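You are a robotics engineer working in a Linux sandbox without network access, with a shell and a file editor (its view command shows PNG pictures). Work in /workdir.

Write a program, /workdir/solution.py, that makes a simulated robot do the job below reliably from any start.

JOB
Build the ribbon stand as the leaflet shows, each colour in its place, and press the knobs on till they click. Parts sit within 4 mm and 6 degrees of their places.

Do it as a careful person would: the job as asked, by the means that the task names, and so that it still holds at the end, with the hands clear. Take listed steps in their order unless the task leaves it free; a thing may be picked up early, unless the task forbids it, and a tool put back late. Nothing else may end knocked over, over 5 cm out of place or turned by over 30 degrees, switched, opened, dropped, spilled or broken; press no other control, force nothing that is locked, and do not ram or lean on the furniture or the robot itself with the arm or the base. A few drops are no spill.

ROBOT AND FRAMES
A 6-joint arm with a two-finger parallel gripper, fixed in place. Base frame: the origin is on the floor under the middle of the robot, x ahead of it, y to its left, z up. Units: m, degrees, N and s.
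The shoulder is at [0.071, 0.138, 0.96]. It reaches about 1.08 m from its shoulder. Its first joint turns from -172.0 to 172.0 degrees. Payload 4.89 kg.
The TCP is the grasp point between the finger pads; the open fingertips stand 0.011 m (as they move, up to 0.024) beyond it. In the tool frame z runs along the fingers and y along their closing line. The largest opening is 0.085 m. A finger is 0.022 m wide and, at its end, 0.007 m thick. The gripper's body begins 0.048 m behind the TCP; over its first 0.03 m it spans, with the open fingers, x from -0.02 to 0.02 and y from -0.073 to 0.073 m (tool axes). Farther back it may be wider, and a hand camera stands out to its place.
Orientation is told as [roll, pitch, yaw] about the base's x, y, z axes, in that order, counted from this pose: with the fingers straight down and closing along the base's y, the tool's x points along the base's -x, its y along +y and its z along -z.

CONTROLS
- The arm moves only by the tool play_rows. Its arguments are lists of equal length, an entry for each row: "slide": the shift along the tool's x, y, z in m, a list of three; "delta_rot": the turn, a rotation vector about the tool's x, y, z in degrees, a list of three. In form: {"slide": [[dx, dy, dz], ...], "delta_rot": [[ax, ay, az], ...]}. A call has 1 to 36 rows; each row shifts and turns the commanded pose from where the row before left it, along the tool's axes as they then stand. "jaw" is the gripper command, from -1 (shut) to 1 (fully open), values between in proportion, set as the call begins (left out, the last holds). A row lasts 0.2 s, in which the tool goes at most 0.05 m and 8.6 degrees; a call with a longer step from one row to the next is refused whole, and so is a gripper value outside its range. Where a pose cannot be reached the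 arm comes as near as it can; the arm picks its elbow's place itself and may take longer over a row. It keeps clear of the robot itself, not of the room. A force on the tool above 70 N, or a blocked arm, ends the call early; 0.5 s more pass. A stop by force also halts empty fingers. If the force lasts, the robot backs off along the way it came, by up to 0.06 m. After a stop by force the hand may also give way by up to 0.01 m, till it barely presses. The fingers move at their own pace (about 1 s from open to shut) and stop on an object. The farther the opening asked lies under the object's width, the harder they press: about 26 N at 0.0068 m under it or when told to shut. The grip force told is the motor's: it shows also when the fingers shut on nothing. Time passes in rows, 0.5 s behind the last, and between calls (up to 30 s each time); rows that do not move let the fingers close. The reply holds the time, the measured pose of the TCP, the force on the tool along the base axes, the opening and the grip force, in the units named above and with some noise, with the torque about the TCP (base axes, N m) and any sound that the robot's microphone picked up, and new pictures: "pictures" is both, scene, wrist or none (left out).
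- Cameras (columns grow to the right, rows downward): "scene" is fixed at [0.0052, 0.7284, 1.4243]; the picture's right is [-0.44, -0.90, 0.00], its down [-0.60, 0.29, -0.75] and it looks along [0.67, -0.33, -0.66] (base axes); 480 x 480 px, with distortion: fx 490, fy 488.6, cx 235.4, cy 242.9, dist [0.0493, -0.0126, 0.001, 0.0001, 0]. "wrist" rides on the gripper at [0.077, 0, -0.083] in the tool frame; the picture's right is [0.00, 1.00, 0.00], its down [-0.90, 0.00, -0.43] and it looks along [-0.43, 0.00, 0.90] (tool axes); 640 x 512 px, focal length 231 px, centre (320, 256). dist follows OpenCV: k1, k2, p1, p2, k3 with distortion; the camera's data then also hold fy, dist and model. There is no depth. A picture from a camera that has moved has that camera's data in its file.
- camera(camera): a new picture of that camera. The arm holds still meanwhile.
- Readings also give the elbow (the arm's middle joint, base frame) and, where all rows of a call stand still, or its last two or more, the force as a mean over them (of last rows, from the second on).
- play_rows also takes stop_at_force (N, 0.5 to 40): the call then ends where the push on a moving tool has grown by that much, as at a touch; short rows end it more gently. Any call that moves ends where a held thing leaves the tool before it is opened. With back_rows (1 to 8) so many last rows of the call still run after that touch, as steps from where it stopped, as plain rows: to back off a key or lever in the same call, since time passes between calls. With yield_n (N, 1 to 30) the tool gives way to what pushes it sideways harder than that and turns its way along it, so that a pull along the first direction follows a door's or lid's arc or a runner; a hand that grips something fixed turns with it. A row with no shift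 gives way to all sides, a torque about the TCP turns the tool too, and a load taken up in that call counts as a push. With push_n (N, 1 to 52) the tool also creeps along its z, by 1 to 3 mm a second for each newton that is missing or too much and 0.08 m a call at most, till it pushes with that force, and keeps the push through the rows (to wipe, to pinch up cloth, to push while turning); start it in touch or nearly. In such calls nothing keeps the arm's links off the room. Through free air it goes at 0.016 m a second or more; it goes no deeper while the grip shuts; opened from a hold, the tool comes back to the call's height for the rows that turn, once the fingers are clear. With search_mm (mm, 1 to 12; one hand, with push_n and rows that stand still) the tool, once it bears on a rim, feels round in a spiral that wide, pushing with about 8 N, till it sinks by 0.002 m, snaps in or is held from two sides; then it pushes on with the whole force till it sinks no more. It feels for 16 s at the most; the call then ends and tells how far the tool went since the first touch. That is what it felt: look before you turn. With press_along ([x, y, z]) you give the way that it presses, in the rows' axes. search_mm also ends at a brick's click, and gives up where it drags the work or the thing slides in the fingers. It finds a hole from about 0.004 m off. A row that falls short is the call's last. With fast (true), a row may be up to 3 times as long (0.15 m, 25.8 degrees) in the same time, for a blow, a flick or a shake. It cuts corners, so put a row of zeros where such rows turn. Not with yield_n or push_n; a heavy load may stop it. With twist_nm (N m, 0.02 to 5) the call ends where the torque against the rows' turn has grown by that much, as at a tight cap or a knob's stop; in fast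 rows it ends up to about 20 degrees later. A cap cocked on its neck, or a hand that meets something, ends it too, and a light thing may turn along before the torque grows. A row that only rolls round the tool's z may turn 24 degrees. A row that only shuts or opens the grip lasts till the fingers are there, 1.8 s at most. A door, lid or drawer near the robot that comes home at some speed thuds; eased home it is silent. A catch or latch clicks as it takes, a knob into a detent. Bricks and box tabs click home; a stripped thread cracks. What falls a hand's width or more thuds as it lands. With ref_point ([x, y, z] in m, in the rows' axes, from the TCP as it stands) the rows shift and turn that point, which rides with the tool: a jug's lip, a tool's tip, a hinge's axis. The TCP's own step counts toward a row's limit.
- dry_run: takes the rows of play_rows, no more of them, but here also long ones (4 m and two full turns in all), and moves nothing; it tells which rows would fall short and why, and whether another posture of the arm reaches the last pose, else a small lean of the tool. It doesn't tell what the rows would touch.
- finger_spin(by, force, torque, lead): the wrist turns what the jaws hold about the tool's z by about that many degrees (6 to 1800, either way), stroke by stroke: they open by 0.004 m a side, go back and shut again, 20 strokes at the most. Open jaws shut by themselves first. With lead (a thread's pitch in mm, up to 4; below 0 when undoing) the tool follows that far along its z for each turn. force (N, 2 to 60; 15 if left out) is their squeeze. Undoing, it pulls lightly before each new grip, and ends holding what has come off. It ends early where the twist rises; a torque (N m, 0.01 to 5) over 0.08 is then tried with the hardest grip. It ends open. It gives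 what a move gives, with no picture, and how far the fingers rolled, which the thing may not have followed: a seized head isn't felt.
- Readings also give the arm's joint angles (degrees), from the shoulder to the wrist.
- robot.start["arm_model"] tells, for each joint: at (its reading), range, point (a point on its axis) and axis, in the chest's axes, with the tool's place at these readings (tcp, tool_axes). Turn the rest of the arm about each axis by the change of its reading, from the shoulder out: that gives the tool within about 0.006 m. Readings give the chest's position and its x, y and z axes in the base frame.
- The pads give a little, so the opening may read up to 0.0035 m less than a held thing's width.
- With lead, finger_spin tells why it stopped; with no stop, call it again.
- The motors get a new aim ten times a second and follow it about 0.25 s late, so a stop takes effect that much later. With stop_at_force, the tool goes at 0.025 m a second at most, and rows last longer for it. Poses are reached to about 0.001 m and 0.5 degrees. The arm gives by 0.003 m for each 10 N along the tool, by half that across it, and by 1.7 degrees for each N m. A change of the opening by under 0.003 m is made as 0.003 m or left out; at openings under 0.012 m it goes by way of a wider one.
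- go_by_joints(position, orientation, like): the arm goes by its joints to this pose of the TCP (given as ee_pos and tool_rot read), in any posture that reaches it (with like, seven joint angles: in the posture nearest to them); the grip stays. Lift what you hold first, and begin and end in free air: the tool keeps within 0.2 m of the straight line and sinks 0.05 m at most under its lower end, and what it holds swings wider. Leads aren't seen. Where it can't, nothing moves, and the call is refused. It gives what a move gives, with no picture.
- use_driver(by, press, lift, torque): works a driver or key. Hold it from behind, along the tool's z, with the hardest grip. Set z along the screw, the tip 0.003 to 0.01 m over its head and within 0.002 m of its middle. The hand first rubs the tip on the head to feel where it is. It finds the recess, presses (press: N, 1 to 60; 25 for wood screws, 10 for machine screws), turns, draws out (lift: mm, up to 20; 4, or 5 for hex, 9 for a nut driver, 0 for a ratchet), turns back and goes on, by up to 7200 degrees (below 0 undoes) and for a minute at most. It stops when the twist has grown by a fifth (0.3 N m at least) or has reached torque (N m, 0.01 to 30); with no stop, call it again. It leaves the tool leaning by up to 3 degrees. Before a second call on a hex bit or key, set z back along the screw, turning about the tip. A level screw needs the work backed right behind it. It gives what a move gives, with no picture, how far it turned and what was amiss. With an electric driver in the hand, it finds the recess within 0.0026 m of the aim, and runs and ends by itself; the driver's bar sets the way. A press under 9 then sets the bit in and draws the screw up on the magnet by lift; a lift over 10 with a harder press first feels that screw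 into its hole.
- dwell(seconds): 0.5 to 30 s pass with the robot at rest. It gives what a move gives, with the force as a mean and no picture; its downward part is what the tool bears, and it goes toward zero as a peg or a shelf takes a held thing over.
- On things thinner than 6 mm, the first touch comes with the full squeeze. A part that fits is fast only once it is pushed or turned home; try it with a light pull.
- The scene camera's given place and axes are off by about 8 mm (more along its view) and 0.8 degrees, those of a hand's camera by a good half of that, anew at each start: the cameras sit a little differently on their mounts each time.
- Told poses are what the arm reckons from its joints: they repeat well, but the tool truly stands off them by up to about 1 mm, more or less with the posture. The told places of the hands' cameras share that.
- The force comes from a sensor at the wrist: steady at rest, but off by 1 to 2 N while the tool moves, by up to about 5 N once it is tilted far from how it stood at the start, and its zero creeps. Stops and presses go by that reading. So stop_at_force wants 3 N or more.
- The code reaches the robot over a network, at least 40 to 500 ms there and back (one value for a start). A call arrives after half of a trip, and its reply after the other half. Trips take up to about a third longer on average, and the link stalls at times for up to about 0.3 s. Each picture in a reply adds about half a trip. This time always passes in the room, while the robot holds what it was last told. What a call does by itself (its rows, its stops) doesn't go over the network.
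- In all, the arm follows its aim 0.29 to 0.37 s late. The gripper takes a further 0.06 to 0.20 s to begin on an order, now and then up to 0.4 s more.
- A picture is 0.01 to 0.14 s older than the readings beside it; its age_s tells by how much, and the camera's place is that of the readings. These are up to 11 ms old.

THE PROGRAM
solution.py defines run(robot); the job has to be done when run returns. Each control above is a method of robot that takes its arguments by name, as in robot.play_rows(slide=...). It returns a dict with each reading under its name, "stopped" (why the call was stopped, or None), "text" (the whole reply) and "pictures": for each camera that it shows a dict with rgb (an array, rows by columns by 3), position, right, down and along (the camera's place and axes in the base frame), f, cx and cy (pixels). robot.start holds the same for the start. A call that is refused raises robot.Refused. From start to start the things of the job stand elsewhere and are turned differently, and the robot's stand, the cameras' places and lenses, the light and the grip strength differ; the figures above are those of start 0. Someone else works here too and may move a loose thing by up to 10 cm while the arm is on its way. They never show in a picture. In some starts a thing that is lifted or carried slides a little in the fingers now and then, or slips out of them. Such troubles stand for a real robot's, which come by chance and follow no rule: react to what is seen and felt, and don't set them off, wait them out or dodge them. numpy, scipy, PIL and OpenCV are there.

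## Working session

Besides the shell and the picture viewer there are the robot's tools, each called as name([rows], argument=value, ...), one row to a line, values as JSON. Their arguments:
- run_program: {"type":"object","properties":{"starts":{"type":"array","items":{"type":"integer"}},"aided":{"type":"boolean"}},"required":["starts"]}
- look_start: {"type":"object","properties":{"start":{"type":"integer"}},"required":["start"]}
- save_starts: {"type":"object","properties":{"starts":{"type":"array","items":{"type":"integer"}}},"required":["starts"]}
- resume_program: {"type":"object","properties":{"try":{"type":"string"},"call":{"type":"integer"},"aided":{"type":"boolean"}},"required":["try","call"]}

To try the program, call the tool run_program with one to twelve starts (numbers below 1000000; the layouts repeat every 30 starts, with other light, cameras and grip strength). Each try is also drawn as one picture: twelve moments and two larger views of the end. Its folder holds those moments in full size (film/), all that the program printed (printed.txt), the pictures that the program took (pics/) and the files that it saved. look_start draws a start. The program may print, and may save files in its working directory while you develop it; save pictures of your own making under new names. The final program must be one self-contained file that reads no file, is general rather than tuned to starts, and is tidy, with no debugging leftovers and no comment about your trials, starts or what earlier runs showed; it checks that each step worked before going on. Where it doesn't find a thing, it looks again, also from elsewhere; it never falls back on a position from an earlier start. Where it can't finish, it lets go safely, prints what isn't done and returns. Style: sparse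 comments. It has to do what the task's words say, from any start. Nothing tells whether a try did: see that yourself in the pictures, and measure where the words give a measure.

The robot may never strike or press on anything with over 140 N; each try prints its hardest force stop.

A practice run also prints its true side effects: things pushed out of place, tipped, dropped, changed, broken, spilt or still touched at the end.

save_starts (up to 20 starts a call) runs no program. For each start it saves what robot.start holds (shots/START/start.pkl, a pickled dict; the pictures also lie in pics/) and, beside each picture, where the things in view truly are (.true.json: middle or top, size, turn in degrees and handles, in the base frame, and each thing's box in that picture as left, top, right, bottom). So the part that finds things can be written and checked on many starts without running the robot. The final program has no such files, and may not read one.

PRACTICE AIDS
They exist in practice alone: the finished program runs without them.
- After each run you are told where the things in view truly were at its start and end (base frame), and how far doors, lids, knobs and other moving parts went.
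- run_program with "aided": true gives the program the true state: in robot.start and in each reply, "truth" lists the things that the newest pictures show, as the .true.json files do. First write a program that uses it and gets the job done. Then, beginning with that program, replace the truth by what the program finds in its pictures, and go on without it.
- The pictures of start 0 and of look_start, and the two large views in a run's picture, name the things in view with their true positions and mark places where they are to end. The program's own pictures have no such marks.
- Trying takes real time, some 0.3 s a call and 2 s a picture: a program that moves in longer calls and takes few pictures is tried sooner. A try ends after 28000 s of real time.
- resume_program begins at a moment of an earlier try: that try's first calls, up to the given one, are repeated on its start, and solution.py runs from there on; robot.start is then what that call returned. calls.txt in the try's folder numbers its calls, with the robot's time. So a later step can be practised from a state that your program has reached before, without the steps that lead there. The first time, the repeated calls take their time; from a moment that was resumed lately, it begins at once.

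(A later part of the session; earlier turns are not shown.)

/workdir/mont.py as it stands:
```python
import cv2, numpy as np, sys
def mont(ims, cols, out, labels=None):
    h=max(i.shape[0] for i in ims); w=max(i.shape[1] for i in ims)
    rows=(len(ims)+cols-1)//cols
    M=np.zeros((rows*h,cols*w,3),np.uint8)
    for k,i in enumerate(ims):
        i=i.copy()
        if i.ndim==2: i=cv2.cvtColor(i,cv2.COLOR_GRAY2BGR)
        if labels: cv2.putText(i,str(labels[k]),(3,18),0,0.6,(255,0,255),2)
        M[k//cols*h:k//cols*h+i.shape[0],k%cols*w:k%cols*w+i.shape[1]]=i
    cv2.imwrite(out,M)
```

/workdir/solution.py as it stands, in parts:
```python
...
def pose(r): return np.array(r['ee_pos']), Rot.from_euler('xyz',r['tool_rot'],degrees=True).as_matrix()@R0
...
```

View /workdir/v/a.png

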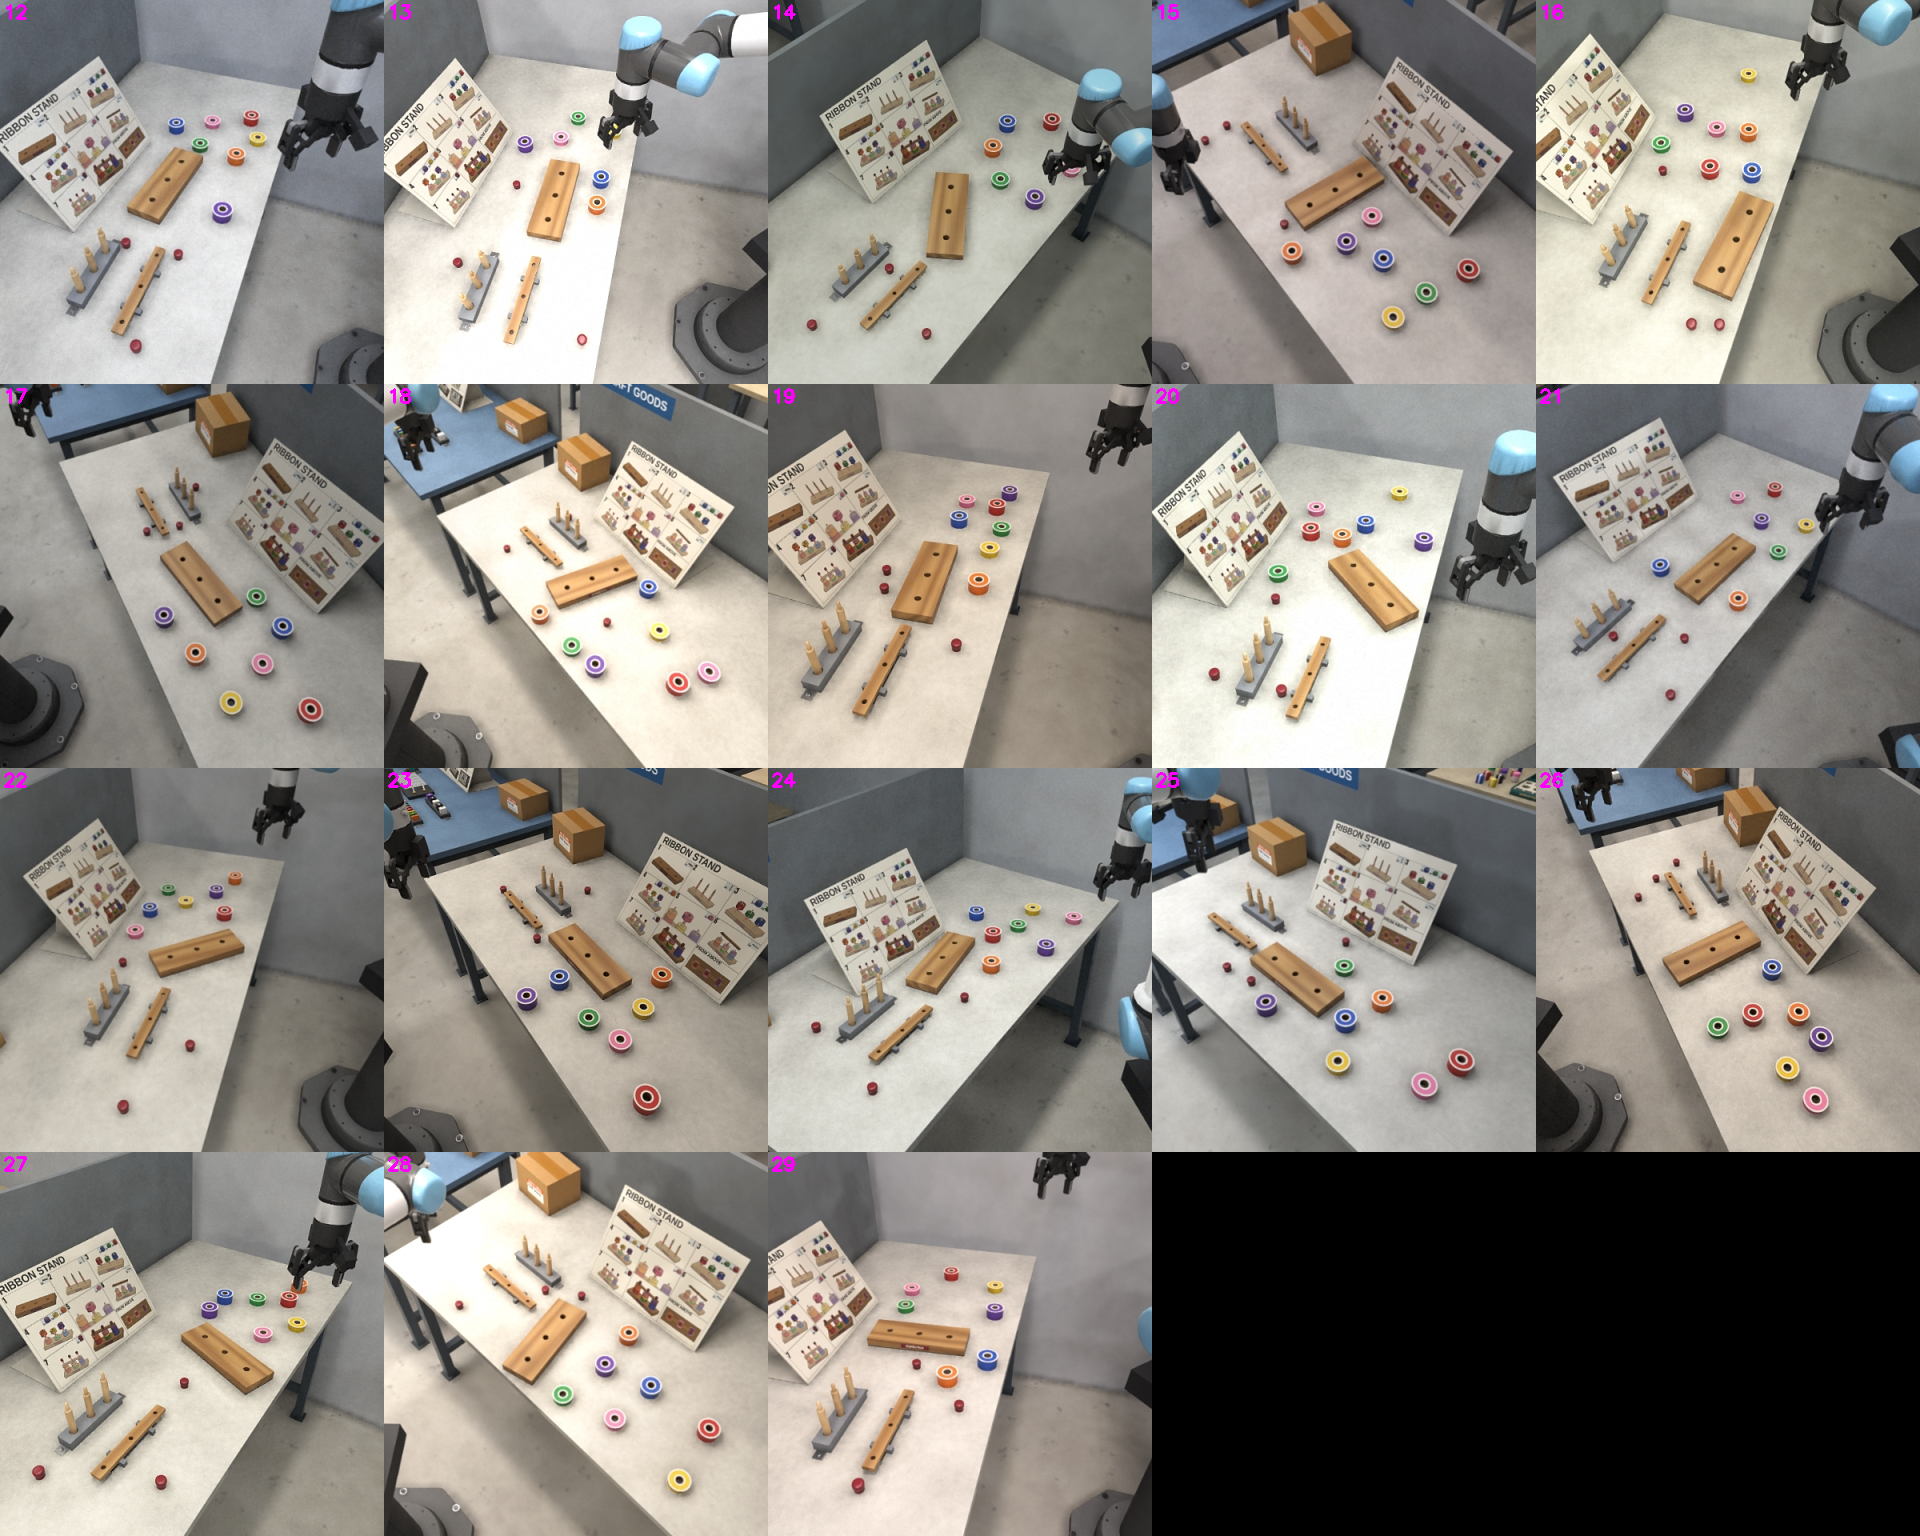

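run_program(starts=[6], aided=true)

```text
start 6: the program ran to its end; ended at 57 s after 24 calls; force stops 1, the hardest at 76 N; side effects: none; picture: runs/003_start6/film.png
truly, at the start (base frame, m): ribbon stand base middle [0.641, 0.345, 0.754], turned -53.0 degrees; spindle middle [0.435, 0.668, 0.798], turned -45.0 degrees; spindle middle [0.474, 0.63, 0.798], turned -45.0 degrees; spindle middle [0.512, 0.591, 0.798], turned -45.0 degrees; red ribbon spool middle [0.934, -0.004, 0.756], turned -119.0 degrees; orange ribbon spool middle [0.804, 0.054, 0.756], turned -108.0 degrees; green ribbon spool middle [0.862, -0.078, 0.751], turned 73.0 degrees; yellow ribbon spool middle [0.843, 0.146, 0.751], turned 22.0 degrees; pink ribbon spool middle [0.564, 0.24, 0.751], turned 102.0 degrees; blue ribbon spool middle [0.981, 0.143, 0.756], turned 47.0 degrees; purple ribbon spool middle [0.642, 0.136, 0.756], turned 146.0 degrees; top rail middle [0.389, 0.545, 0.759], turned -45.0 degrees; knob middle [0.653, 0.488, 0.751], turned -53.0 degrees; knob middle [0.629, 0.533, 0.751], turned -85.0 degrees; knob middle [0.429, 0.365, 0.751], turned -39.0 degrees
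truly, at the end (base frame, m): ribbon stand base middle [0.641, 0.345, 0.754], turned -53.0 degrees; spindle middle [0.434, 0.668, 0.798], turned -46.0 degrees; spindle middle [0.474, 0.63, 0.798], turned -45.0 degrees; red ribbon spool middle [0.934, -0.004, 0.756], turned -119.0 degrees; orange ribbon spool middle [0.804, 0.054, 0.756], turned -108.0 degrees; green ribbon spool middle [0.862, -0.078, 0.751], turned 73.0 degrees; yellow ribbon spool middle [0.843, 0.146, 0.751], turned 22.0 degrees; pink ribbon spool middle [0.564, 0.24, 0.751], turned 102.0 degrees; blue ribbon spool middle [0.981, 0.143, 0.756], turned 47.0 degrees; purple ribbon spool middle [0.642, 0.136, 0.756], turned 146.0 degrees; knob middle [0.653, 0.488, 0.751], turned -53.0 degrees; knob middle [0.629, 0.533, 0.751], turned -85.0 degrees; knob middle [0.429, 0.365, 0.751], turned -39.0 degrees
[0.19, 0.048, 1.362]
joints allow a turn about the tool's z of: [200.0, -140.0]
chest position: [0.0001, -0.0001, 0.9599]
chest axes: [[1.0, 0.0, 0.0], [0.0, 1.0, 0.0], [0.0, 0.0, 1.0]]
go [0.707 0.439 1.009] err [-0.4 -0.3 -0.5] [0.07 0.21 0.03] None 5.0
go [0.75  0.481 1.049] err [-0.  -0.5  0.2] [ 0.07 -0.21 -0.13] None 7.2
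go [0.606 0.31  1.004] err [-0.   0.1  0.6] [ 0.07 -0.07 -0.3 ] None 10.2
go [0.641 0.345 0.834] err [-0.8 -0.1  0. ] [-0.    0.14  0.2 ] None 12.6
go [0.606 0.31  0.814] err [-0.   0.4  0.2] [0.07 0.07 0.2 ] None 14.5
go [0.641 0.345 0.954] err [ 0.3 -0.1  0. ] [ 0.   0.  -0.3] None 17.0
go [0.474 0.63  0.948] err [-0.9 -0.5 -1.1] [-0.14 -0.14  0.2 ] None 20.2
go [0.474 0.63  0.888] err [ 0.3 -0.2 -0.1] [-0.14 -0.14  0.1 ] None 22.1
go [0.474 0.63  0.818] err [ 3.8  4.8 42.6] [ 1.06 -0.92 -0.4 ] stopped in row 4: the force on the tool passed its limit at 76 N (the readings are from after the stop); the commanded pose is now the measured one 24.4
go [0.474 0.63  0.948] err [-0.4 -0.1  0.9] [-0.07 -0.07  0.1 ] None 26.7
go [0.389 0.545 0.909] err [0.3 0.1 0. ] [-0.    0.14  0.1 ] None 28.9
go [0.389 0.545 0.819] err [-0.3  0.1  0.1] [0.07 0.07 0.1 ] None 31.1
go [0.389 0.545 0.909] err [-0.2  0.   0.2] [-0.07 -0.21 -0.2 ] None 33.2
go [0.429 0.365 0.851] err [-0.3 -0.3 -0.7] [ 0.07  0.21 -0.1 ] None 35.7
go [0.429 0.365 0.771] err [ 0.5 -0.1  0.3] [-0.28  0.   -0.1 ] None 37.6
go [0.429 0.365 0.851] err [-0.4  0.  -0.2] [ 0.21 -0.07  0.3 ] None 39.8
go [0.642 0.136 0.856] err [-0.1 -0.8 -0.1] [ 0.07  0.07 -0.  ] None 42.9
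go [0.642 0.136 0.766] err [ 0.1  0.2 -0.5] [ 0.07  0.07 -0.  ] None 45.0
go [0.642 0.136 0.856] err [-0.2  0.4  1.1] [ 0.14 -0.14 -0.  ] None 47.2
go [0.642 0.136 0.956] err [-0.9  0.4 -1.2] [-0.07 -0.21 -0.3 ] None 51.1
go [0.642 0.136 0.956] err [ 0.3 -0.7  0. ] [-0.07  0.35  0.2 ] None 53.0
go [0.642 0.136 0.956] err [ 0.1  0.3 -0.1] [-0.07 -0.21  0.2 ] None 54.9
go [0.642 0.136 0.956] err [ 0.2  0.3 -0.1] [-0.07 -0.21 -0.3 ] None 56.8
t: 56.8
ee_pos: [0.6422, 0.1363, 0.9559]
tool_rot: [-0.1, 0.2, 134.7]
wrist_force: [0.3, 0.0, -0.1]
mean force: [0.32, 0.01, -0.36]
moment: [-0.04, 0.06, 0.02]
gripper_width: 0.0
finger_force: 31.8
joint angles: [0.3, 17.5, 0.0, 97.8, 115.5, 90.1, -134.5]
elbow: [0.188, 0.008, 1.365]
joints allow a turn about the tool's z of: [310.0, -40.0]
chest position: [0.0001, -0.0001, 0.9599]
chest axes: [[1.0, 0.0, 0.0], [0.0, 1.0, 0.0], [0.0, 0.0, 1.0]]
stops so far: 1, the hardest at 76 N
```

```bash
cd /workdir; ls runs/003_start6 runs/003_start6/*/ | head -80; head -24 runs/003_start6/printed.txt; head -5 runs/003_start6/calls.txt
```

```text
runs/003_start6:
calls.txt
film
film.png
log.pkl
pics
printed.txt
solution.py

runs/003_start6/film/:
00_0s.png
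01_5s.png
02_7s.png
03_20s.png
04_24s.png
05_31s.png
06_38s.png
07_43s.png
08_51s.png
09_55s.png
10_57s.png
11_57s.png

runs/003_start6/pics/:
000_scene.json
000_scene.png
000_wrist.json
000_wrist.png
001_wrist.json
001_wrist.png
002_scene.json
002_scene.png
002_wrist.json
002_wrist.png
003_scene.json
003_scene.png
003_wrist.json
003_wrist.png
005_wrist.json
005_wrist.png
007_wrist.json
007_wrist.png
009_wrist.json
009_wrist.png
011_wrist.json
011_wrist.png
012_scene.json
012_scene.png
012_wrist.json
012_wrist.png
014_wrist.json
014_wrist.png
015_wrist.json
015_wrist.png
018_wrist.json
018_wrist.png
019_scene.json
019_scene.png
019_wrist.json
019_wrist.png
021_wrist.json
021_wrist.png
023_wrist.json
023_wrist.png
025_scene.json
025_scene.png
025_wrist.json
025_wrist.png
026_scene.json
026_scene.png
026_wrist.json
026_wrist.png
027_scene.json
027_scene.png
027_wrist.json
027_wrist.png
028_scene.json
028_scene.png
028_wrist.json
028_wrist.png
/workdir/runs/003_start6
{'name': 'ribbon stand base', 'centre': [0.641, 0.345, 0.754], 'size': [0.28, 0.1, 0.028], 'yaw': -53.0, 'tilt': 0, 'foot_top_z': [0.74, 0.768]}
go [0.606 0.31  1.004] err [0.7 0.2 0.4] [-0.07 -0.07  0.1 ] None 2.5
t: 2.5
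ee_pos: [0.6063, 0.3098, 1.0044]
tool_rot: [-0.1, 0.0, 45.1]
wrist_force: [0.2, 0.3, -0.4]
mean force: [0.79, 0.38, -0.04]
moment: [-0.07, 0.03, 0.01]
gripper_width: 0.0851
finger_force: 0.0
joint angles: [17.2, 19.0, 0.0, 88.1, 107.2, 90.0, -27.9]
elbow: [0.19, 0.048, 1.362]
joints allow a turn about the tool's z of: [200.0, -140.0]
chest position: [0.0001, -0.0001, 0.9599]
chest axes: [[1.0, 0.0, 0.0], [0.0, 1.0, 0.0], [0.0, 0.0, 1.0]]
go [0.707 0.439 1.009] err [-0.4 -0.3 -0.5] [0.07 0.21 0.03] None 5.0
go [0.75  0.481 1.049] err [-0.  -0.5  0.2] [ 0.07 -0.21 -0.13] None 7.2
go [0.606 0.31  1.004] err [-0.   0.1  0.6] [ 0.07 -0.07 -0.3 ] None 10.2
go [0.641 0.345 0.834] err [-0.8 -0.1  0. ] [-0.    0.14  0.2 ] None 12.6
go [0.606 0.31  0.814] err [-0.   0.4  0.2] [0.07 0.07 0.2 ] None 14.5
go [0.641 0.345 0.954] err [ 0.3 -0.1  0. ] [ 0.   0.  -0.3] None 17.0
go [0.474 0.63  0.948] err [-0.9 -0.5 -1.1] [-0.14 -0.14  0.2 ] None 20.2
go [0.474 0.63  0.888] err [ 0.3 -0.2 -0.1] [-0.14 -0.14  0.1 ] None 22.1
1 2.5 s play_rows
2 5.0 s play_rows
3 7.2 s play_rows
4 10.2 s play_rows
5 12.6 s play_rows
```

View /workdir/runs/003_start6/film.png

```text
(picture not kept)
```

```bash
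cd /workdir; python3 -c "
from mont import *
d='runs/003_start6/pics/'
mont([cv2.imread(d+f'{n:03d}_wrist.png') for n in (1,3,5,7,9,11,12,14,15)],3,'v/a.png',(1,3,5,7,9,11,12,14,15))
mont([cv2.imread(d+f'{n:03d}_wrist.png') for n in (18,19,21,23,26,27)],3,'v/b.png',(18,19,21,23,26,27))
"
```

```text
(no output)
```

View /workdir/v/a.png

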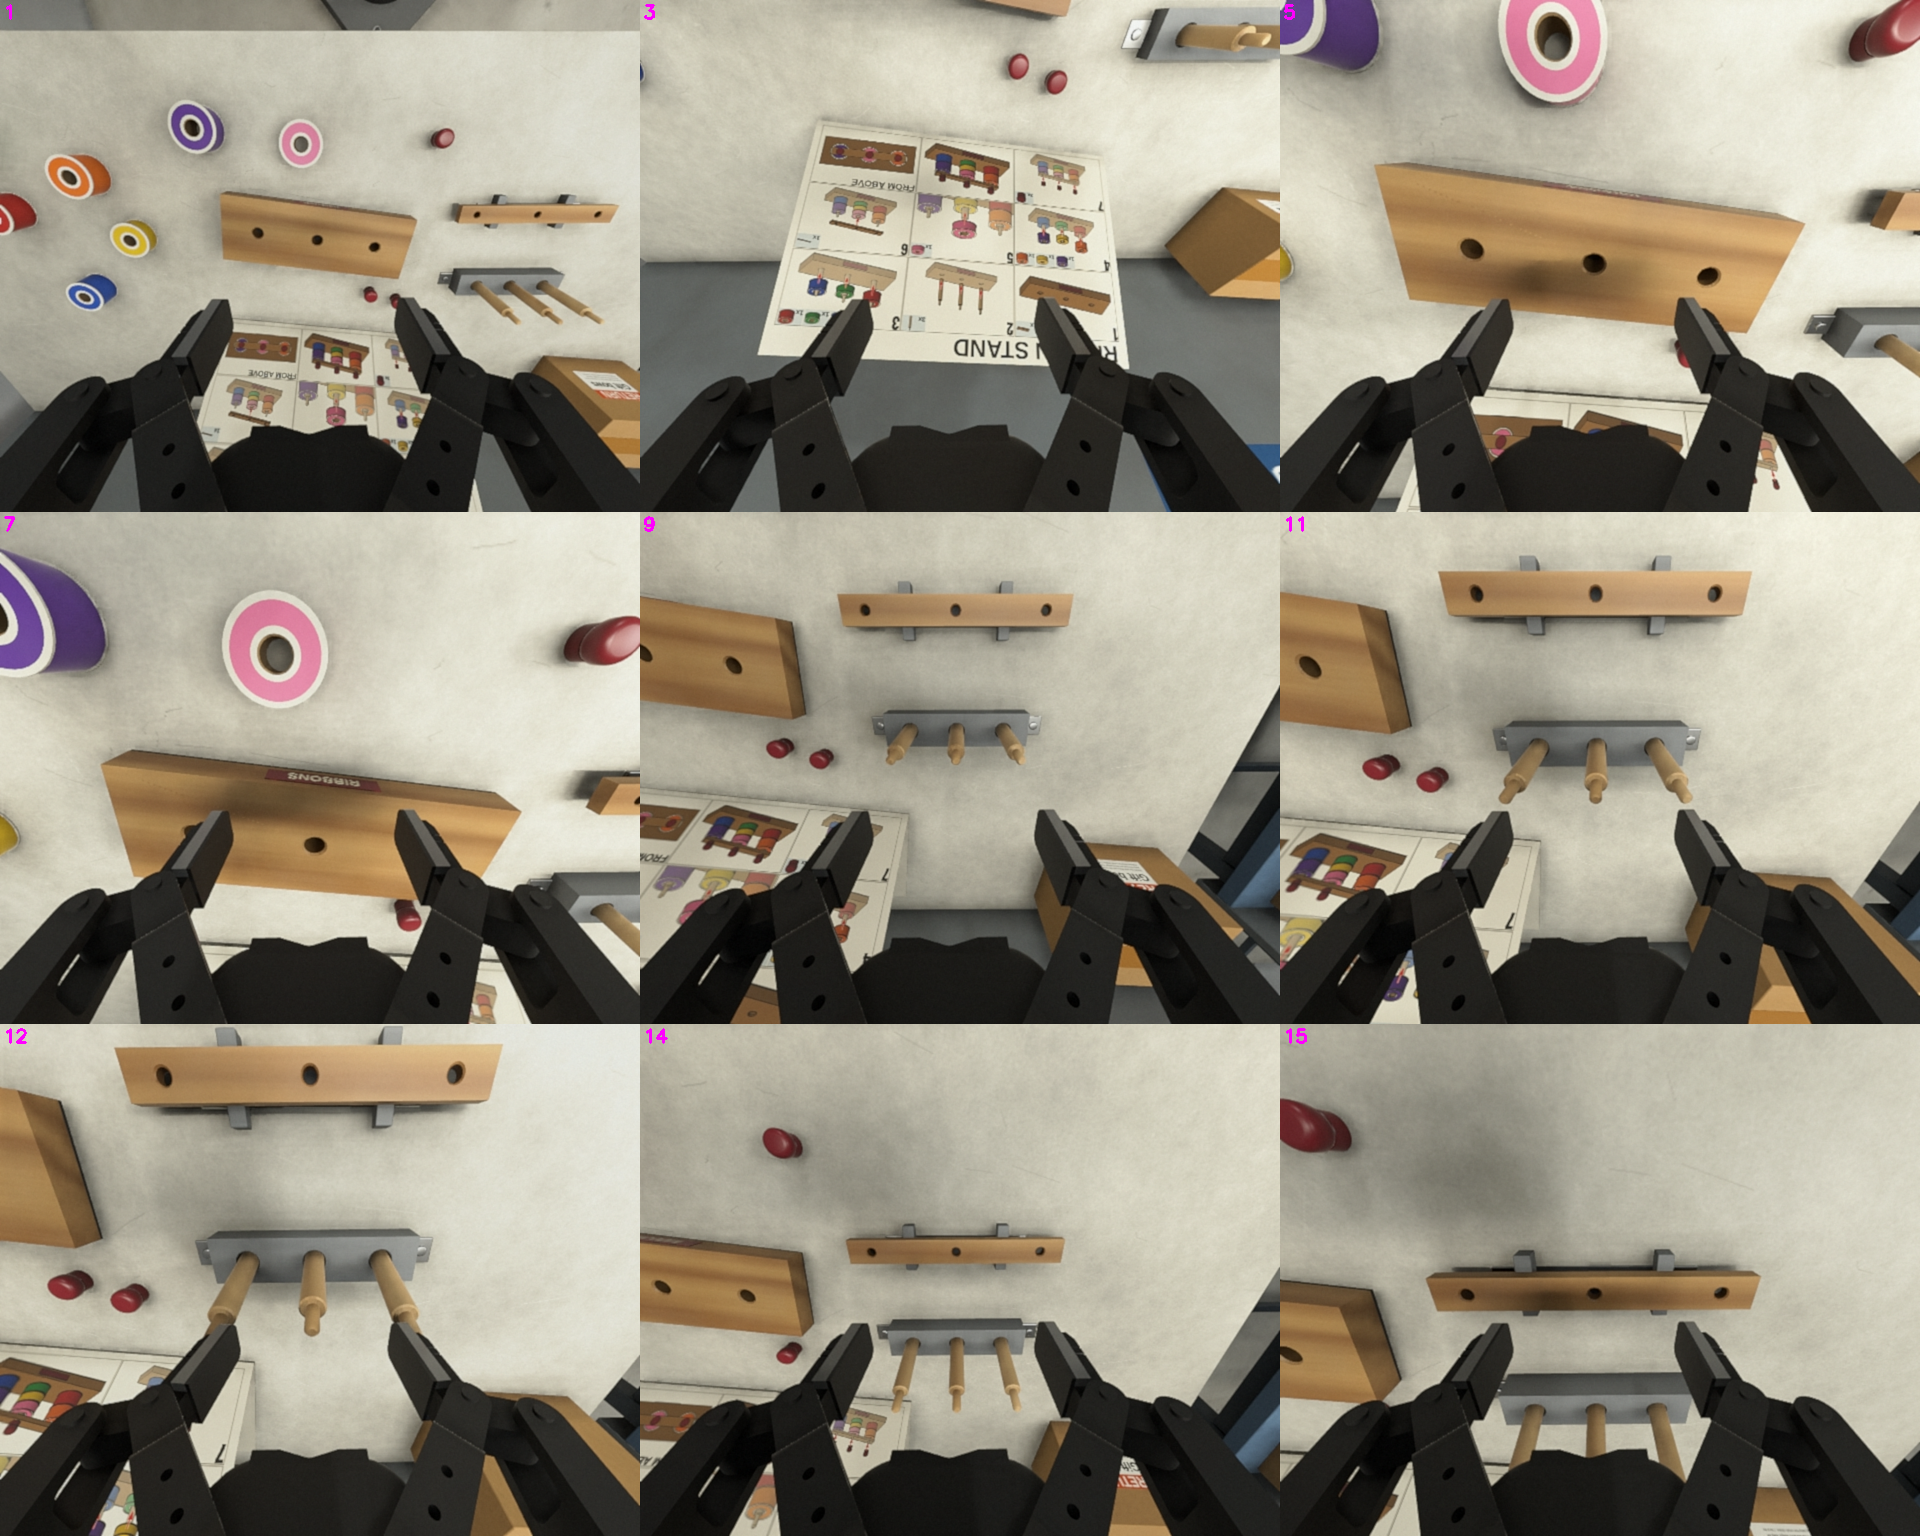

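View /workdir/v/b.png

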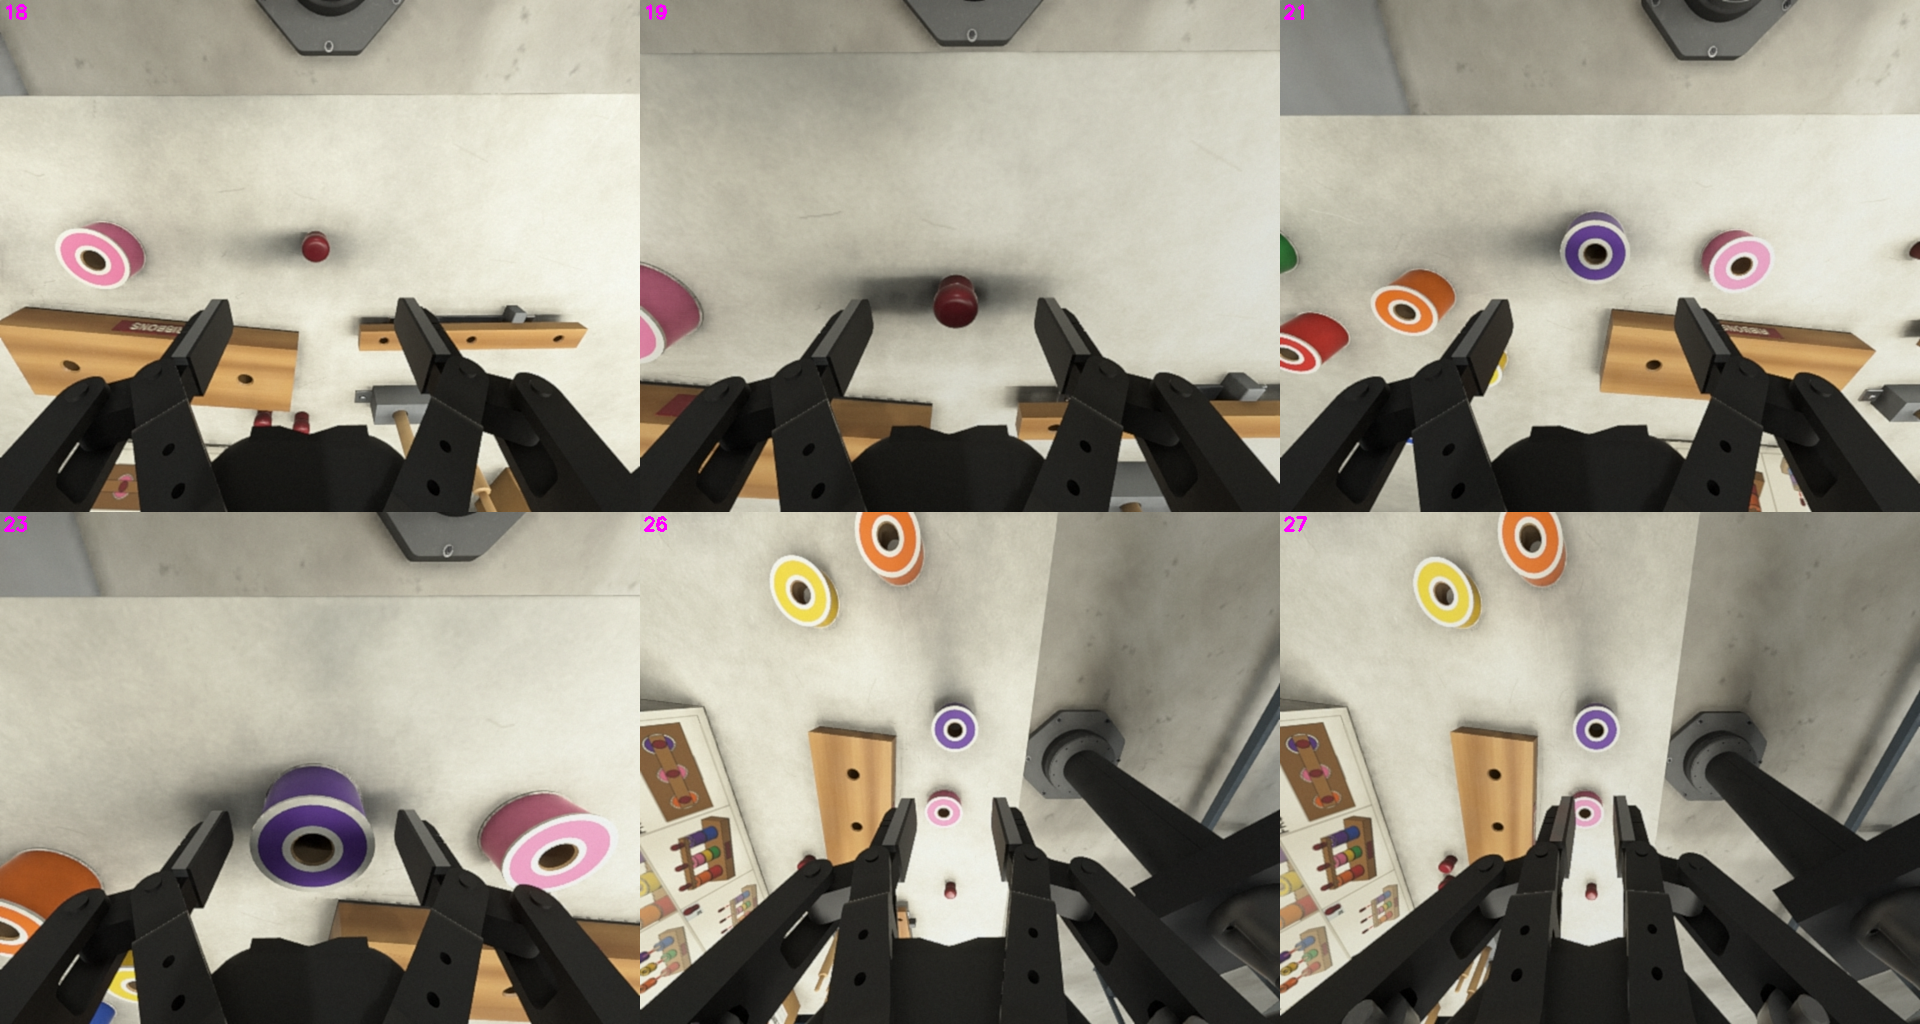

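```bash
cd /workdir; python3 -c "
from mont import *
d='runs/003_start6/pics/'
i=cv2.imread(d+'003_wrist.png')
H=cv2.getPerspectiveTransform(np.float32([[488,368],[118,355],[179,121],[461,156]]),np.float32([[0,0],[1100,0],[1100,800],[0,800]]))
a=cv2.warpPerspective(i,H,(1100,800),flags=cv2.INTER_CUBIC)
def z(n,x,y,r,s=400): return cv2.resize(cv2.imread(d+f'{n:03d}_wrist.png')[y-r:y+r,x-r:x+r],(s,s),interpolation=cv2.INTER_CUBIC)
b=np.vstack([np.hstack([z(12,313,270,50),z(15,50,100,50)]),np.hstack([z(5,313,263,25),z(12,310,50,25)])])
cv2.imwrite('v/a.png',np.hstack([a,b]))
import pickle
from scipy.spatial.transform import Rotation as Rot
L=pickle.load(open('runs/003_start6/log.pkl','rb'))
R0=np.diag([-1.,1,-1])
for r in L:
    if 'wrist' in r['pictures']:
        c=r['pictures']['wrist'];p=np.array(r['ee_pos']);R=Rot.from_euler('xyz',r['tool_rot'],degrees=True).as_matrix()@R0
        print((R.T@(c['position']-p)).round(5),(R.T@c['along']).round(4),(R.T@c['right']).round(4),c['f'],r['gripper_width'])
print(L[0].keys())
"
```

```text
[ 0.07708 -0.00072 -0.0829 ] [-4.298e-01  6.000e-04  9.029e-01] [-2.e-04  1.e+00 -8.e-04] 230.9 0.0851
[ 0.07693 -0.00063 -0.08276] [-4.288e-01 -1.000e-04  9.034e-01] [-0.e+00  1.e+00  1.e-04] 230.9 0.0851
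[ 0.07692 -0.0006  -0.08296] [-4.284e-01 -7.000e-04  9.036e-01] [-1.4e-03  1.0e+00  1.0e-04] 230.9 0.0851
[ 0.0768  -0.00058 -0.08287] [-0.4297 -0.      0.9029] [-9.e-04  1.e+00 -5.e-04] 230.9 0.0851
[ 0.07708 -0.00058 -0.0831 ] [-4.284e-01 -6.000e-04  9.036e-01] [-9.e-04  1.e+00  2.e-04] 230.9 0.0851
[ 0.07672 -0.00052 -0.083  ] [-4.286e-01 -1.000e-04  9.035e-01] [-1.1e-03  1.0e+00 -3.0e-04] 230.9 0.0851
[ 0.07693 -0.00058 -0.0828 ] [-4.286e-01  4.000e-04  9.036e-01] [ 2.e-04  1.e+00 -2.e-04] 230.9 0.0851
[ 0.07648 -0.00054 -0.08299] [-4.288e-01  2.000e-04  9.033e-01] [ 1.000e-04  9.999e-01 -3.000e-04] 230.9 0.0865
[ 0.07694 -0.00057 -0.08277] [-0.4297  0.      0.903 ] [-9.e-04  1.e+00 -5.e-04] 230.9 0.0851
[ 0.07708 -0.00043 -0.0828 ] [-4.294e-01 -3.000e-04  9.031e-01] [-8.e-04  1.e+00 -1.e-04] 230.9 0.0851
[ 0.07672 -0.00062 -0.08287] [-0.4301  0.      0.9028] [-7.e-04  1.e+00 -3.e-04] 230.9 0.0851
[ 0.07687 -0.00063 -0.08273] [-4.298e-01  7.000e-04  9.029e-01] [-5.0000e-04  1.0001e+00 -1.0000e-03] 230.9 0.0851
[ 0.07679 -0.0007  -0.0828 ] [-4.295e-01  8.000e-04  9.031e-01] [-6.0e-04  1.0e+00 -1.2e-03] 230.9 0.0851
[ 0.07693 -0.00042 -0.0829 ] [-4.291e-01 -7.000e-04  9.032e-01] [-4.e-04  1.e+00  4.e-04] 230.9 0.0851
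[ 0.07758 -0.0002  -0.08303] [-0.4312  0.0013  0.9023] [-7.0e-04  1.0e+00 -1.8e-03] 230.9 0.0644
[ 0.07764 -0.00014 -0.08277] [-4.312e-01  2.000e-04  9.023e-01] [-0.000e+00  9.999e-01 -3.000e-04] 230.9 0.0422
[ 0.07765 -0.00016 -0.08313] [-0.4312  0.0015  0.9023] [-1.0e-04  1.0e+00 -1.7e-03] 230.9 0.0211
[ 0.07744 -0.0002  -0.08293] [-0.4314  0.002   0.9021] [-1.0e-04  1.0e+00 -2.2e-03] 230.9 0.0
dict_keys(['stopped', 'text', 't', 'ee_pos', 'tool_rot', 'wrist_force', 'mean force', 'moment', 'gripper_width', 'finger_force', 'joint angles', 'elbow', "joints allow a turn about the tool's z of", 'chest position', 'chest axes', 'truth', 'pictures'])
```

View /workdir/v/a.png

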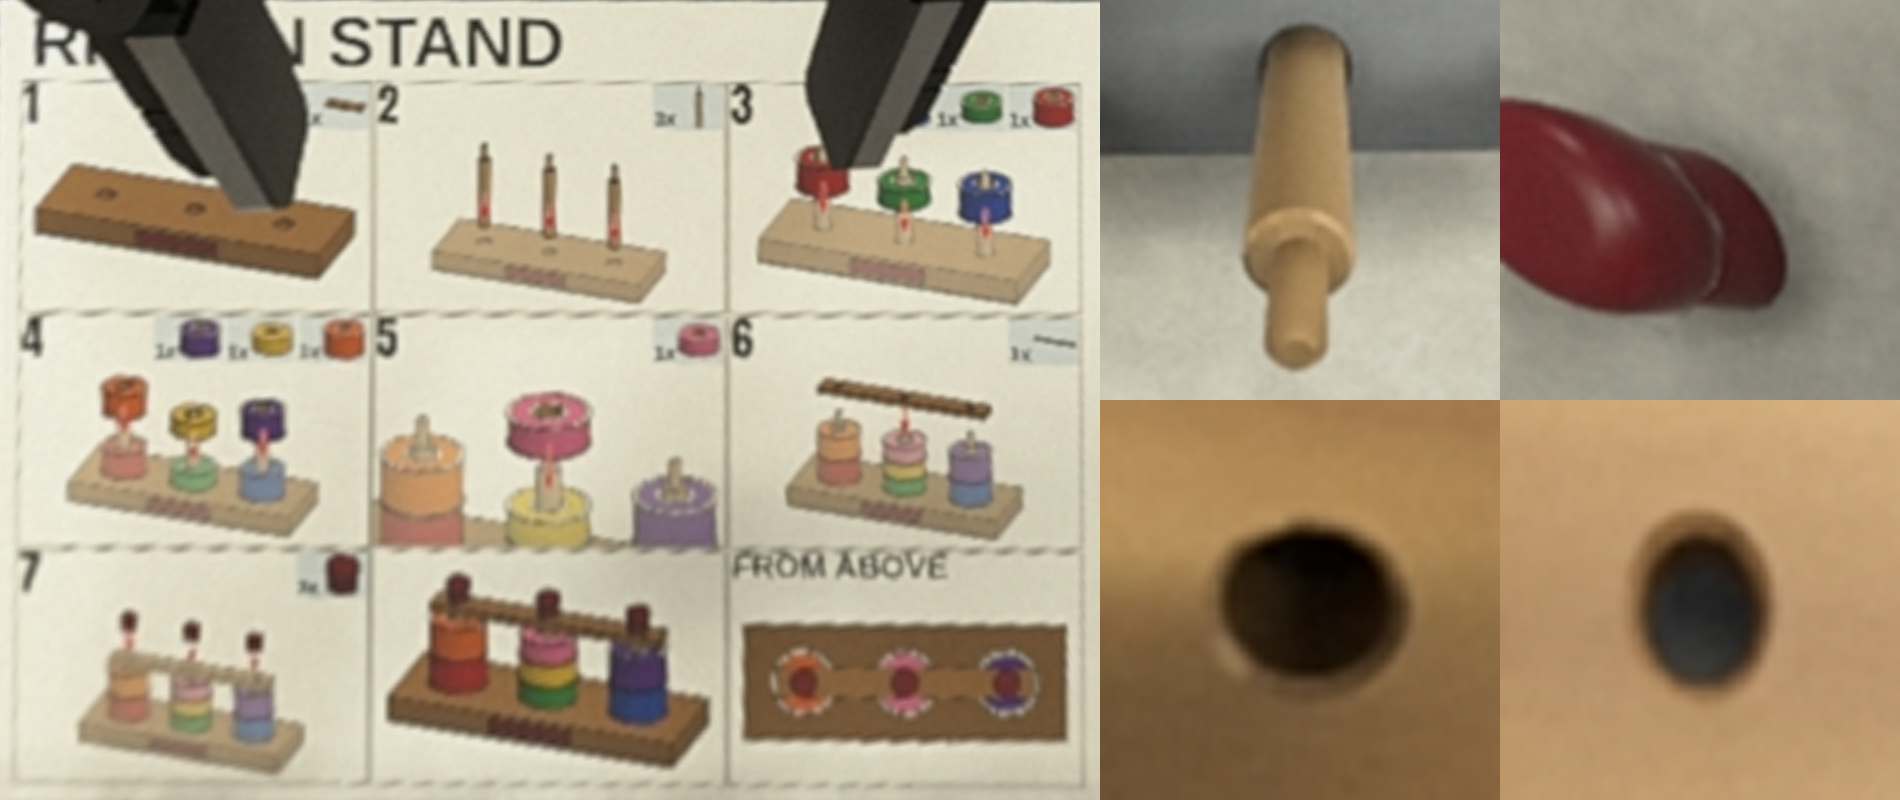

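```bash
cd /workdir; df -h . | tail -1; mkdir -p src; cat > src/a_arm.py <<'E'
"""Builds the ribbon stand: spindles, spools, top rail and knobs, guided by the wrist camera."""
import itertools

import cv2
import numpy as np
from scipy.ndimage import gaussian_filter1d
from scipy.optimize import least_squares
from scipy.spatial.transform import Rotation

UP = np.array([0.0, 0.0, 1.0])
TOOL_DOWN = np.diag([-1.0, 1.0, -1.0])


def norm(v):
    return float(np.linalg.norm(v))


def unit(v):
    return v / np.maximum(np.linalg.norm(v, axis=-1, keepdims=True), 1e-12)


def wrap(angle, period=360.0):
    return (angle + period / 2) % period - period / 2


def heading(v):
    return float(np.degrees(np.arctan2(v[1], v[0])))


def level(angle):
    return np.array([np.cos(np.radians(angle)), np.sin(np.radians(angle)), 0.0])


def turn(vector):
    return cv2.Rodrigues(np.radians(np.asarray(vector, float)))[0]


def turn_vector(matrix):
    return Rotation.from_matrix(matrix).as_rotvec(degrees=True)


def hand_axes(yaw, lean=0.0):
    """Fingers down and leaning towards yaw; the camera rides on the opposite side."""
    return turn([0, 0, yaw]) @ turn([0, -lean, 0]) @ TOOL_DOWN


class Pose:
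    def __init__(self, p=(0, 0, 0), R=None):
        self.p = np.array(p, float)
        self.R = np.eye(3) if R is None else np.array(R, float)

    def __mul__(self, other):
        return Pose(self.R @ other.p + self.p, self.R @ other.R)

    def __call__(self, points):
        return np.asarray(points, float) @ self.R.T + self.p

    def inv(self):
        return Pose(-self.R.T @ self.p, self.R.T)

    def shifted(self, by):
        return Pose(self.p + by, self.R)

    def at_height(self, z):
        return Pose([self.p[0], self.p[1], z], self.R)

    def gap(self, other):
        return norm(other.p - self.p), norm(turn_vector(self.R.T @ other.R))

    def towards(self, other, share):
        return Pose(self.p + share * (other.p - self.p), self.R @ turn(share * turn_vector(self.R.T @ other.R)))


class Kinematics:
    """Elbow-up solution of the arm, with link lengths taken from its model."""

    def __init__(self, start):
        model = start["arm_model"]
        point, axis = np.array(model["point"]), np.array(model["axis"])
        side = axis[1]
        self.foot = np.array(start["chest position"]) + point[0]
        self.upper = norm(np.cross(point[3] - point[1], side))
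        self.fore = norm(np.cross(point[4] - point[3], side))
        self.offset = float((point[5] - point[0]) @ side)
        self.wrist = abs(float((point[6] - point[5]) @ axis[5]))
        self.hand = abs(float((np.array(model["tcp"]) - point[5]) @ axis[6]))
        self.roll_range = model["range"][6]

    def solve(self, tool):
        """Returns spare reach, the last joint's angle and the centres of elbow and wrist joints."""
        x, y, z = tool.R.T
        w3 = tool.p - self.hand * z
        out = w3 - self.foot
        pan = heading(out) - np.degrees(np.arcsin(min(1.0, self.offset / norm(out[:2]))))
        ahead, side = level(pan), level(pan + 90)
        link = unit(np.cross(z, side))
        w2 = w3 - self.wrist * link
        w1 = w2 - self.offset * side
        span = w1 - self.foot
        length = norm(span)
        cosine = (self.upper ** 2 + length ** 2 - self.fore ** 2) / (2 * self.upper * length)
        rise = np.arctan2(span[2], span @ ahead) + np.arccos(np.clip(cosine, -1, 1))
        elbow = self.foot + self.upper * (np.cos(rise) * ahead + np.sin(rise) * UP)
        roll = float(np.degrees(np.arctan2(link @ y, -link @ x)))
        return self.upper + self.fore - length, roll, (elbow, w1, w2, w3)
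E
cat > t1.py <<'E'

import pickle
class Arm:
    def __init__(s,robot):
        s.robot=robot; s.kin=Kinematics(robot.start); s.log=[]
        s.note(robot.start); s.aim=s.pose
    def note(s,r):
        s.last=r; s.pose=Pose(r['ee_pos'],Rotation.from_euler('xyz',r['tool_rot'],degrees=True).as_matrix()@TOOL_DOWN)
        s.log.append(r)
    def go(s,goal,rest=1,**kw):
        d,a=s.aim.gap(goal); n=int(max(d/.04,a/8))+1
        P=[s.aim.towards(goal,k/n) for k in range(n+1)]
        D=[a.inv()*b for a,b in zip(P,P[1:])]
        r=s.robot.play_rows(slide=[d.p.tolist() for d in D]+[[0,0,0]]*rest,delta_rot=[turn_vector(d.R).tolist() for d in D]+[[0,0,0]]*rest,**kw)
        s.note(r); s.aim=goal
        sp,roll,J=s.kin.solve(s.pose)
        print(goal.p.round(3),((s.pose.p-goal.p)*1e3).round(1),turn_vector(s.pose.R@goal.R.T).round(2),r['stopped'],round(sp,3),round(roll,1),r['joint angles'][6],(J[0]-r['elbow']).round(3))
def run(robot):
    A=Arm(robot); c=robot.start['pictures']['scene']
    mid=c['position']+c['along']*(0.74-c['position'][2])/c['along'][2]
    az=heading(mid-A.kin.foot)
    for d in (-22,0,25):
        A.go(Pose(A.kin.foot+.62*level(az+d),hand_axes(az+d,10)).at_height(1.07),pictures='wrist')
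    for d in (18,-5):
        A.go(Pose(A.kin.foot+.72*level(az+d),hand_axes(az+d,28)).at_height(1.07),pictures='wrist')
    T=robot.start['truth']
    sp=[np.array(t['centre']) for t in T if 'spool' in t['name']]
    k=min(sp,key=lambda p:norm(p-A.kin.foot)); az=heading(k-A.kin.foot)-10
    A.go(Pose(k,hand_axes(az-60)).at_height(.98))
    for y,l,h in ((-120,0,.15),(-40,0,.09),(0,25,.13),(40,-20,.13),(120,0,.12)):
        R=hand_axes(az+y,l)
        A.go(Pose(k-h*R[:,2],R),pictures='wrist')
    A.go(Pose(k,hand_axes(az+30)).at_height(.98))
    for t in T:
        if t['name'] in('knob','top rail','ribbon stand base','spindle'):
            k=np.array(t['centre']); az=heading(k-A.kin.foot)
            A.go(Pose(k-.04*level(az),hand_axes(az,5)).at_height(.91),pictures='wrist')
    pickle.dump(A.log,open('log.pkl','wb'))
E
cat src/a_arm.py t1.py > solution.py
```

```text
/dev/vda        252G  1.5G   80G   2% /
```

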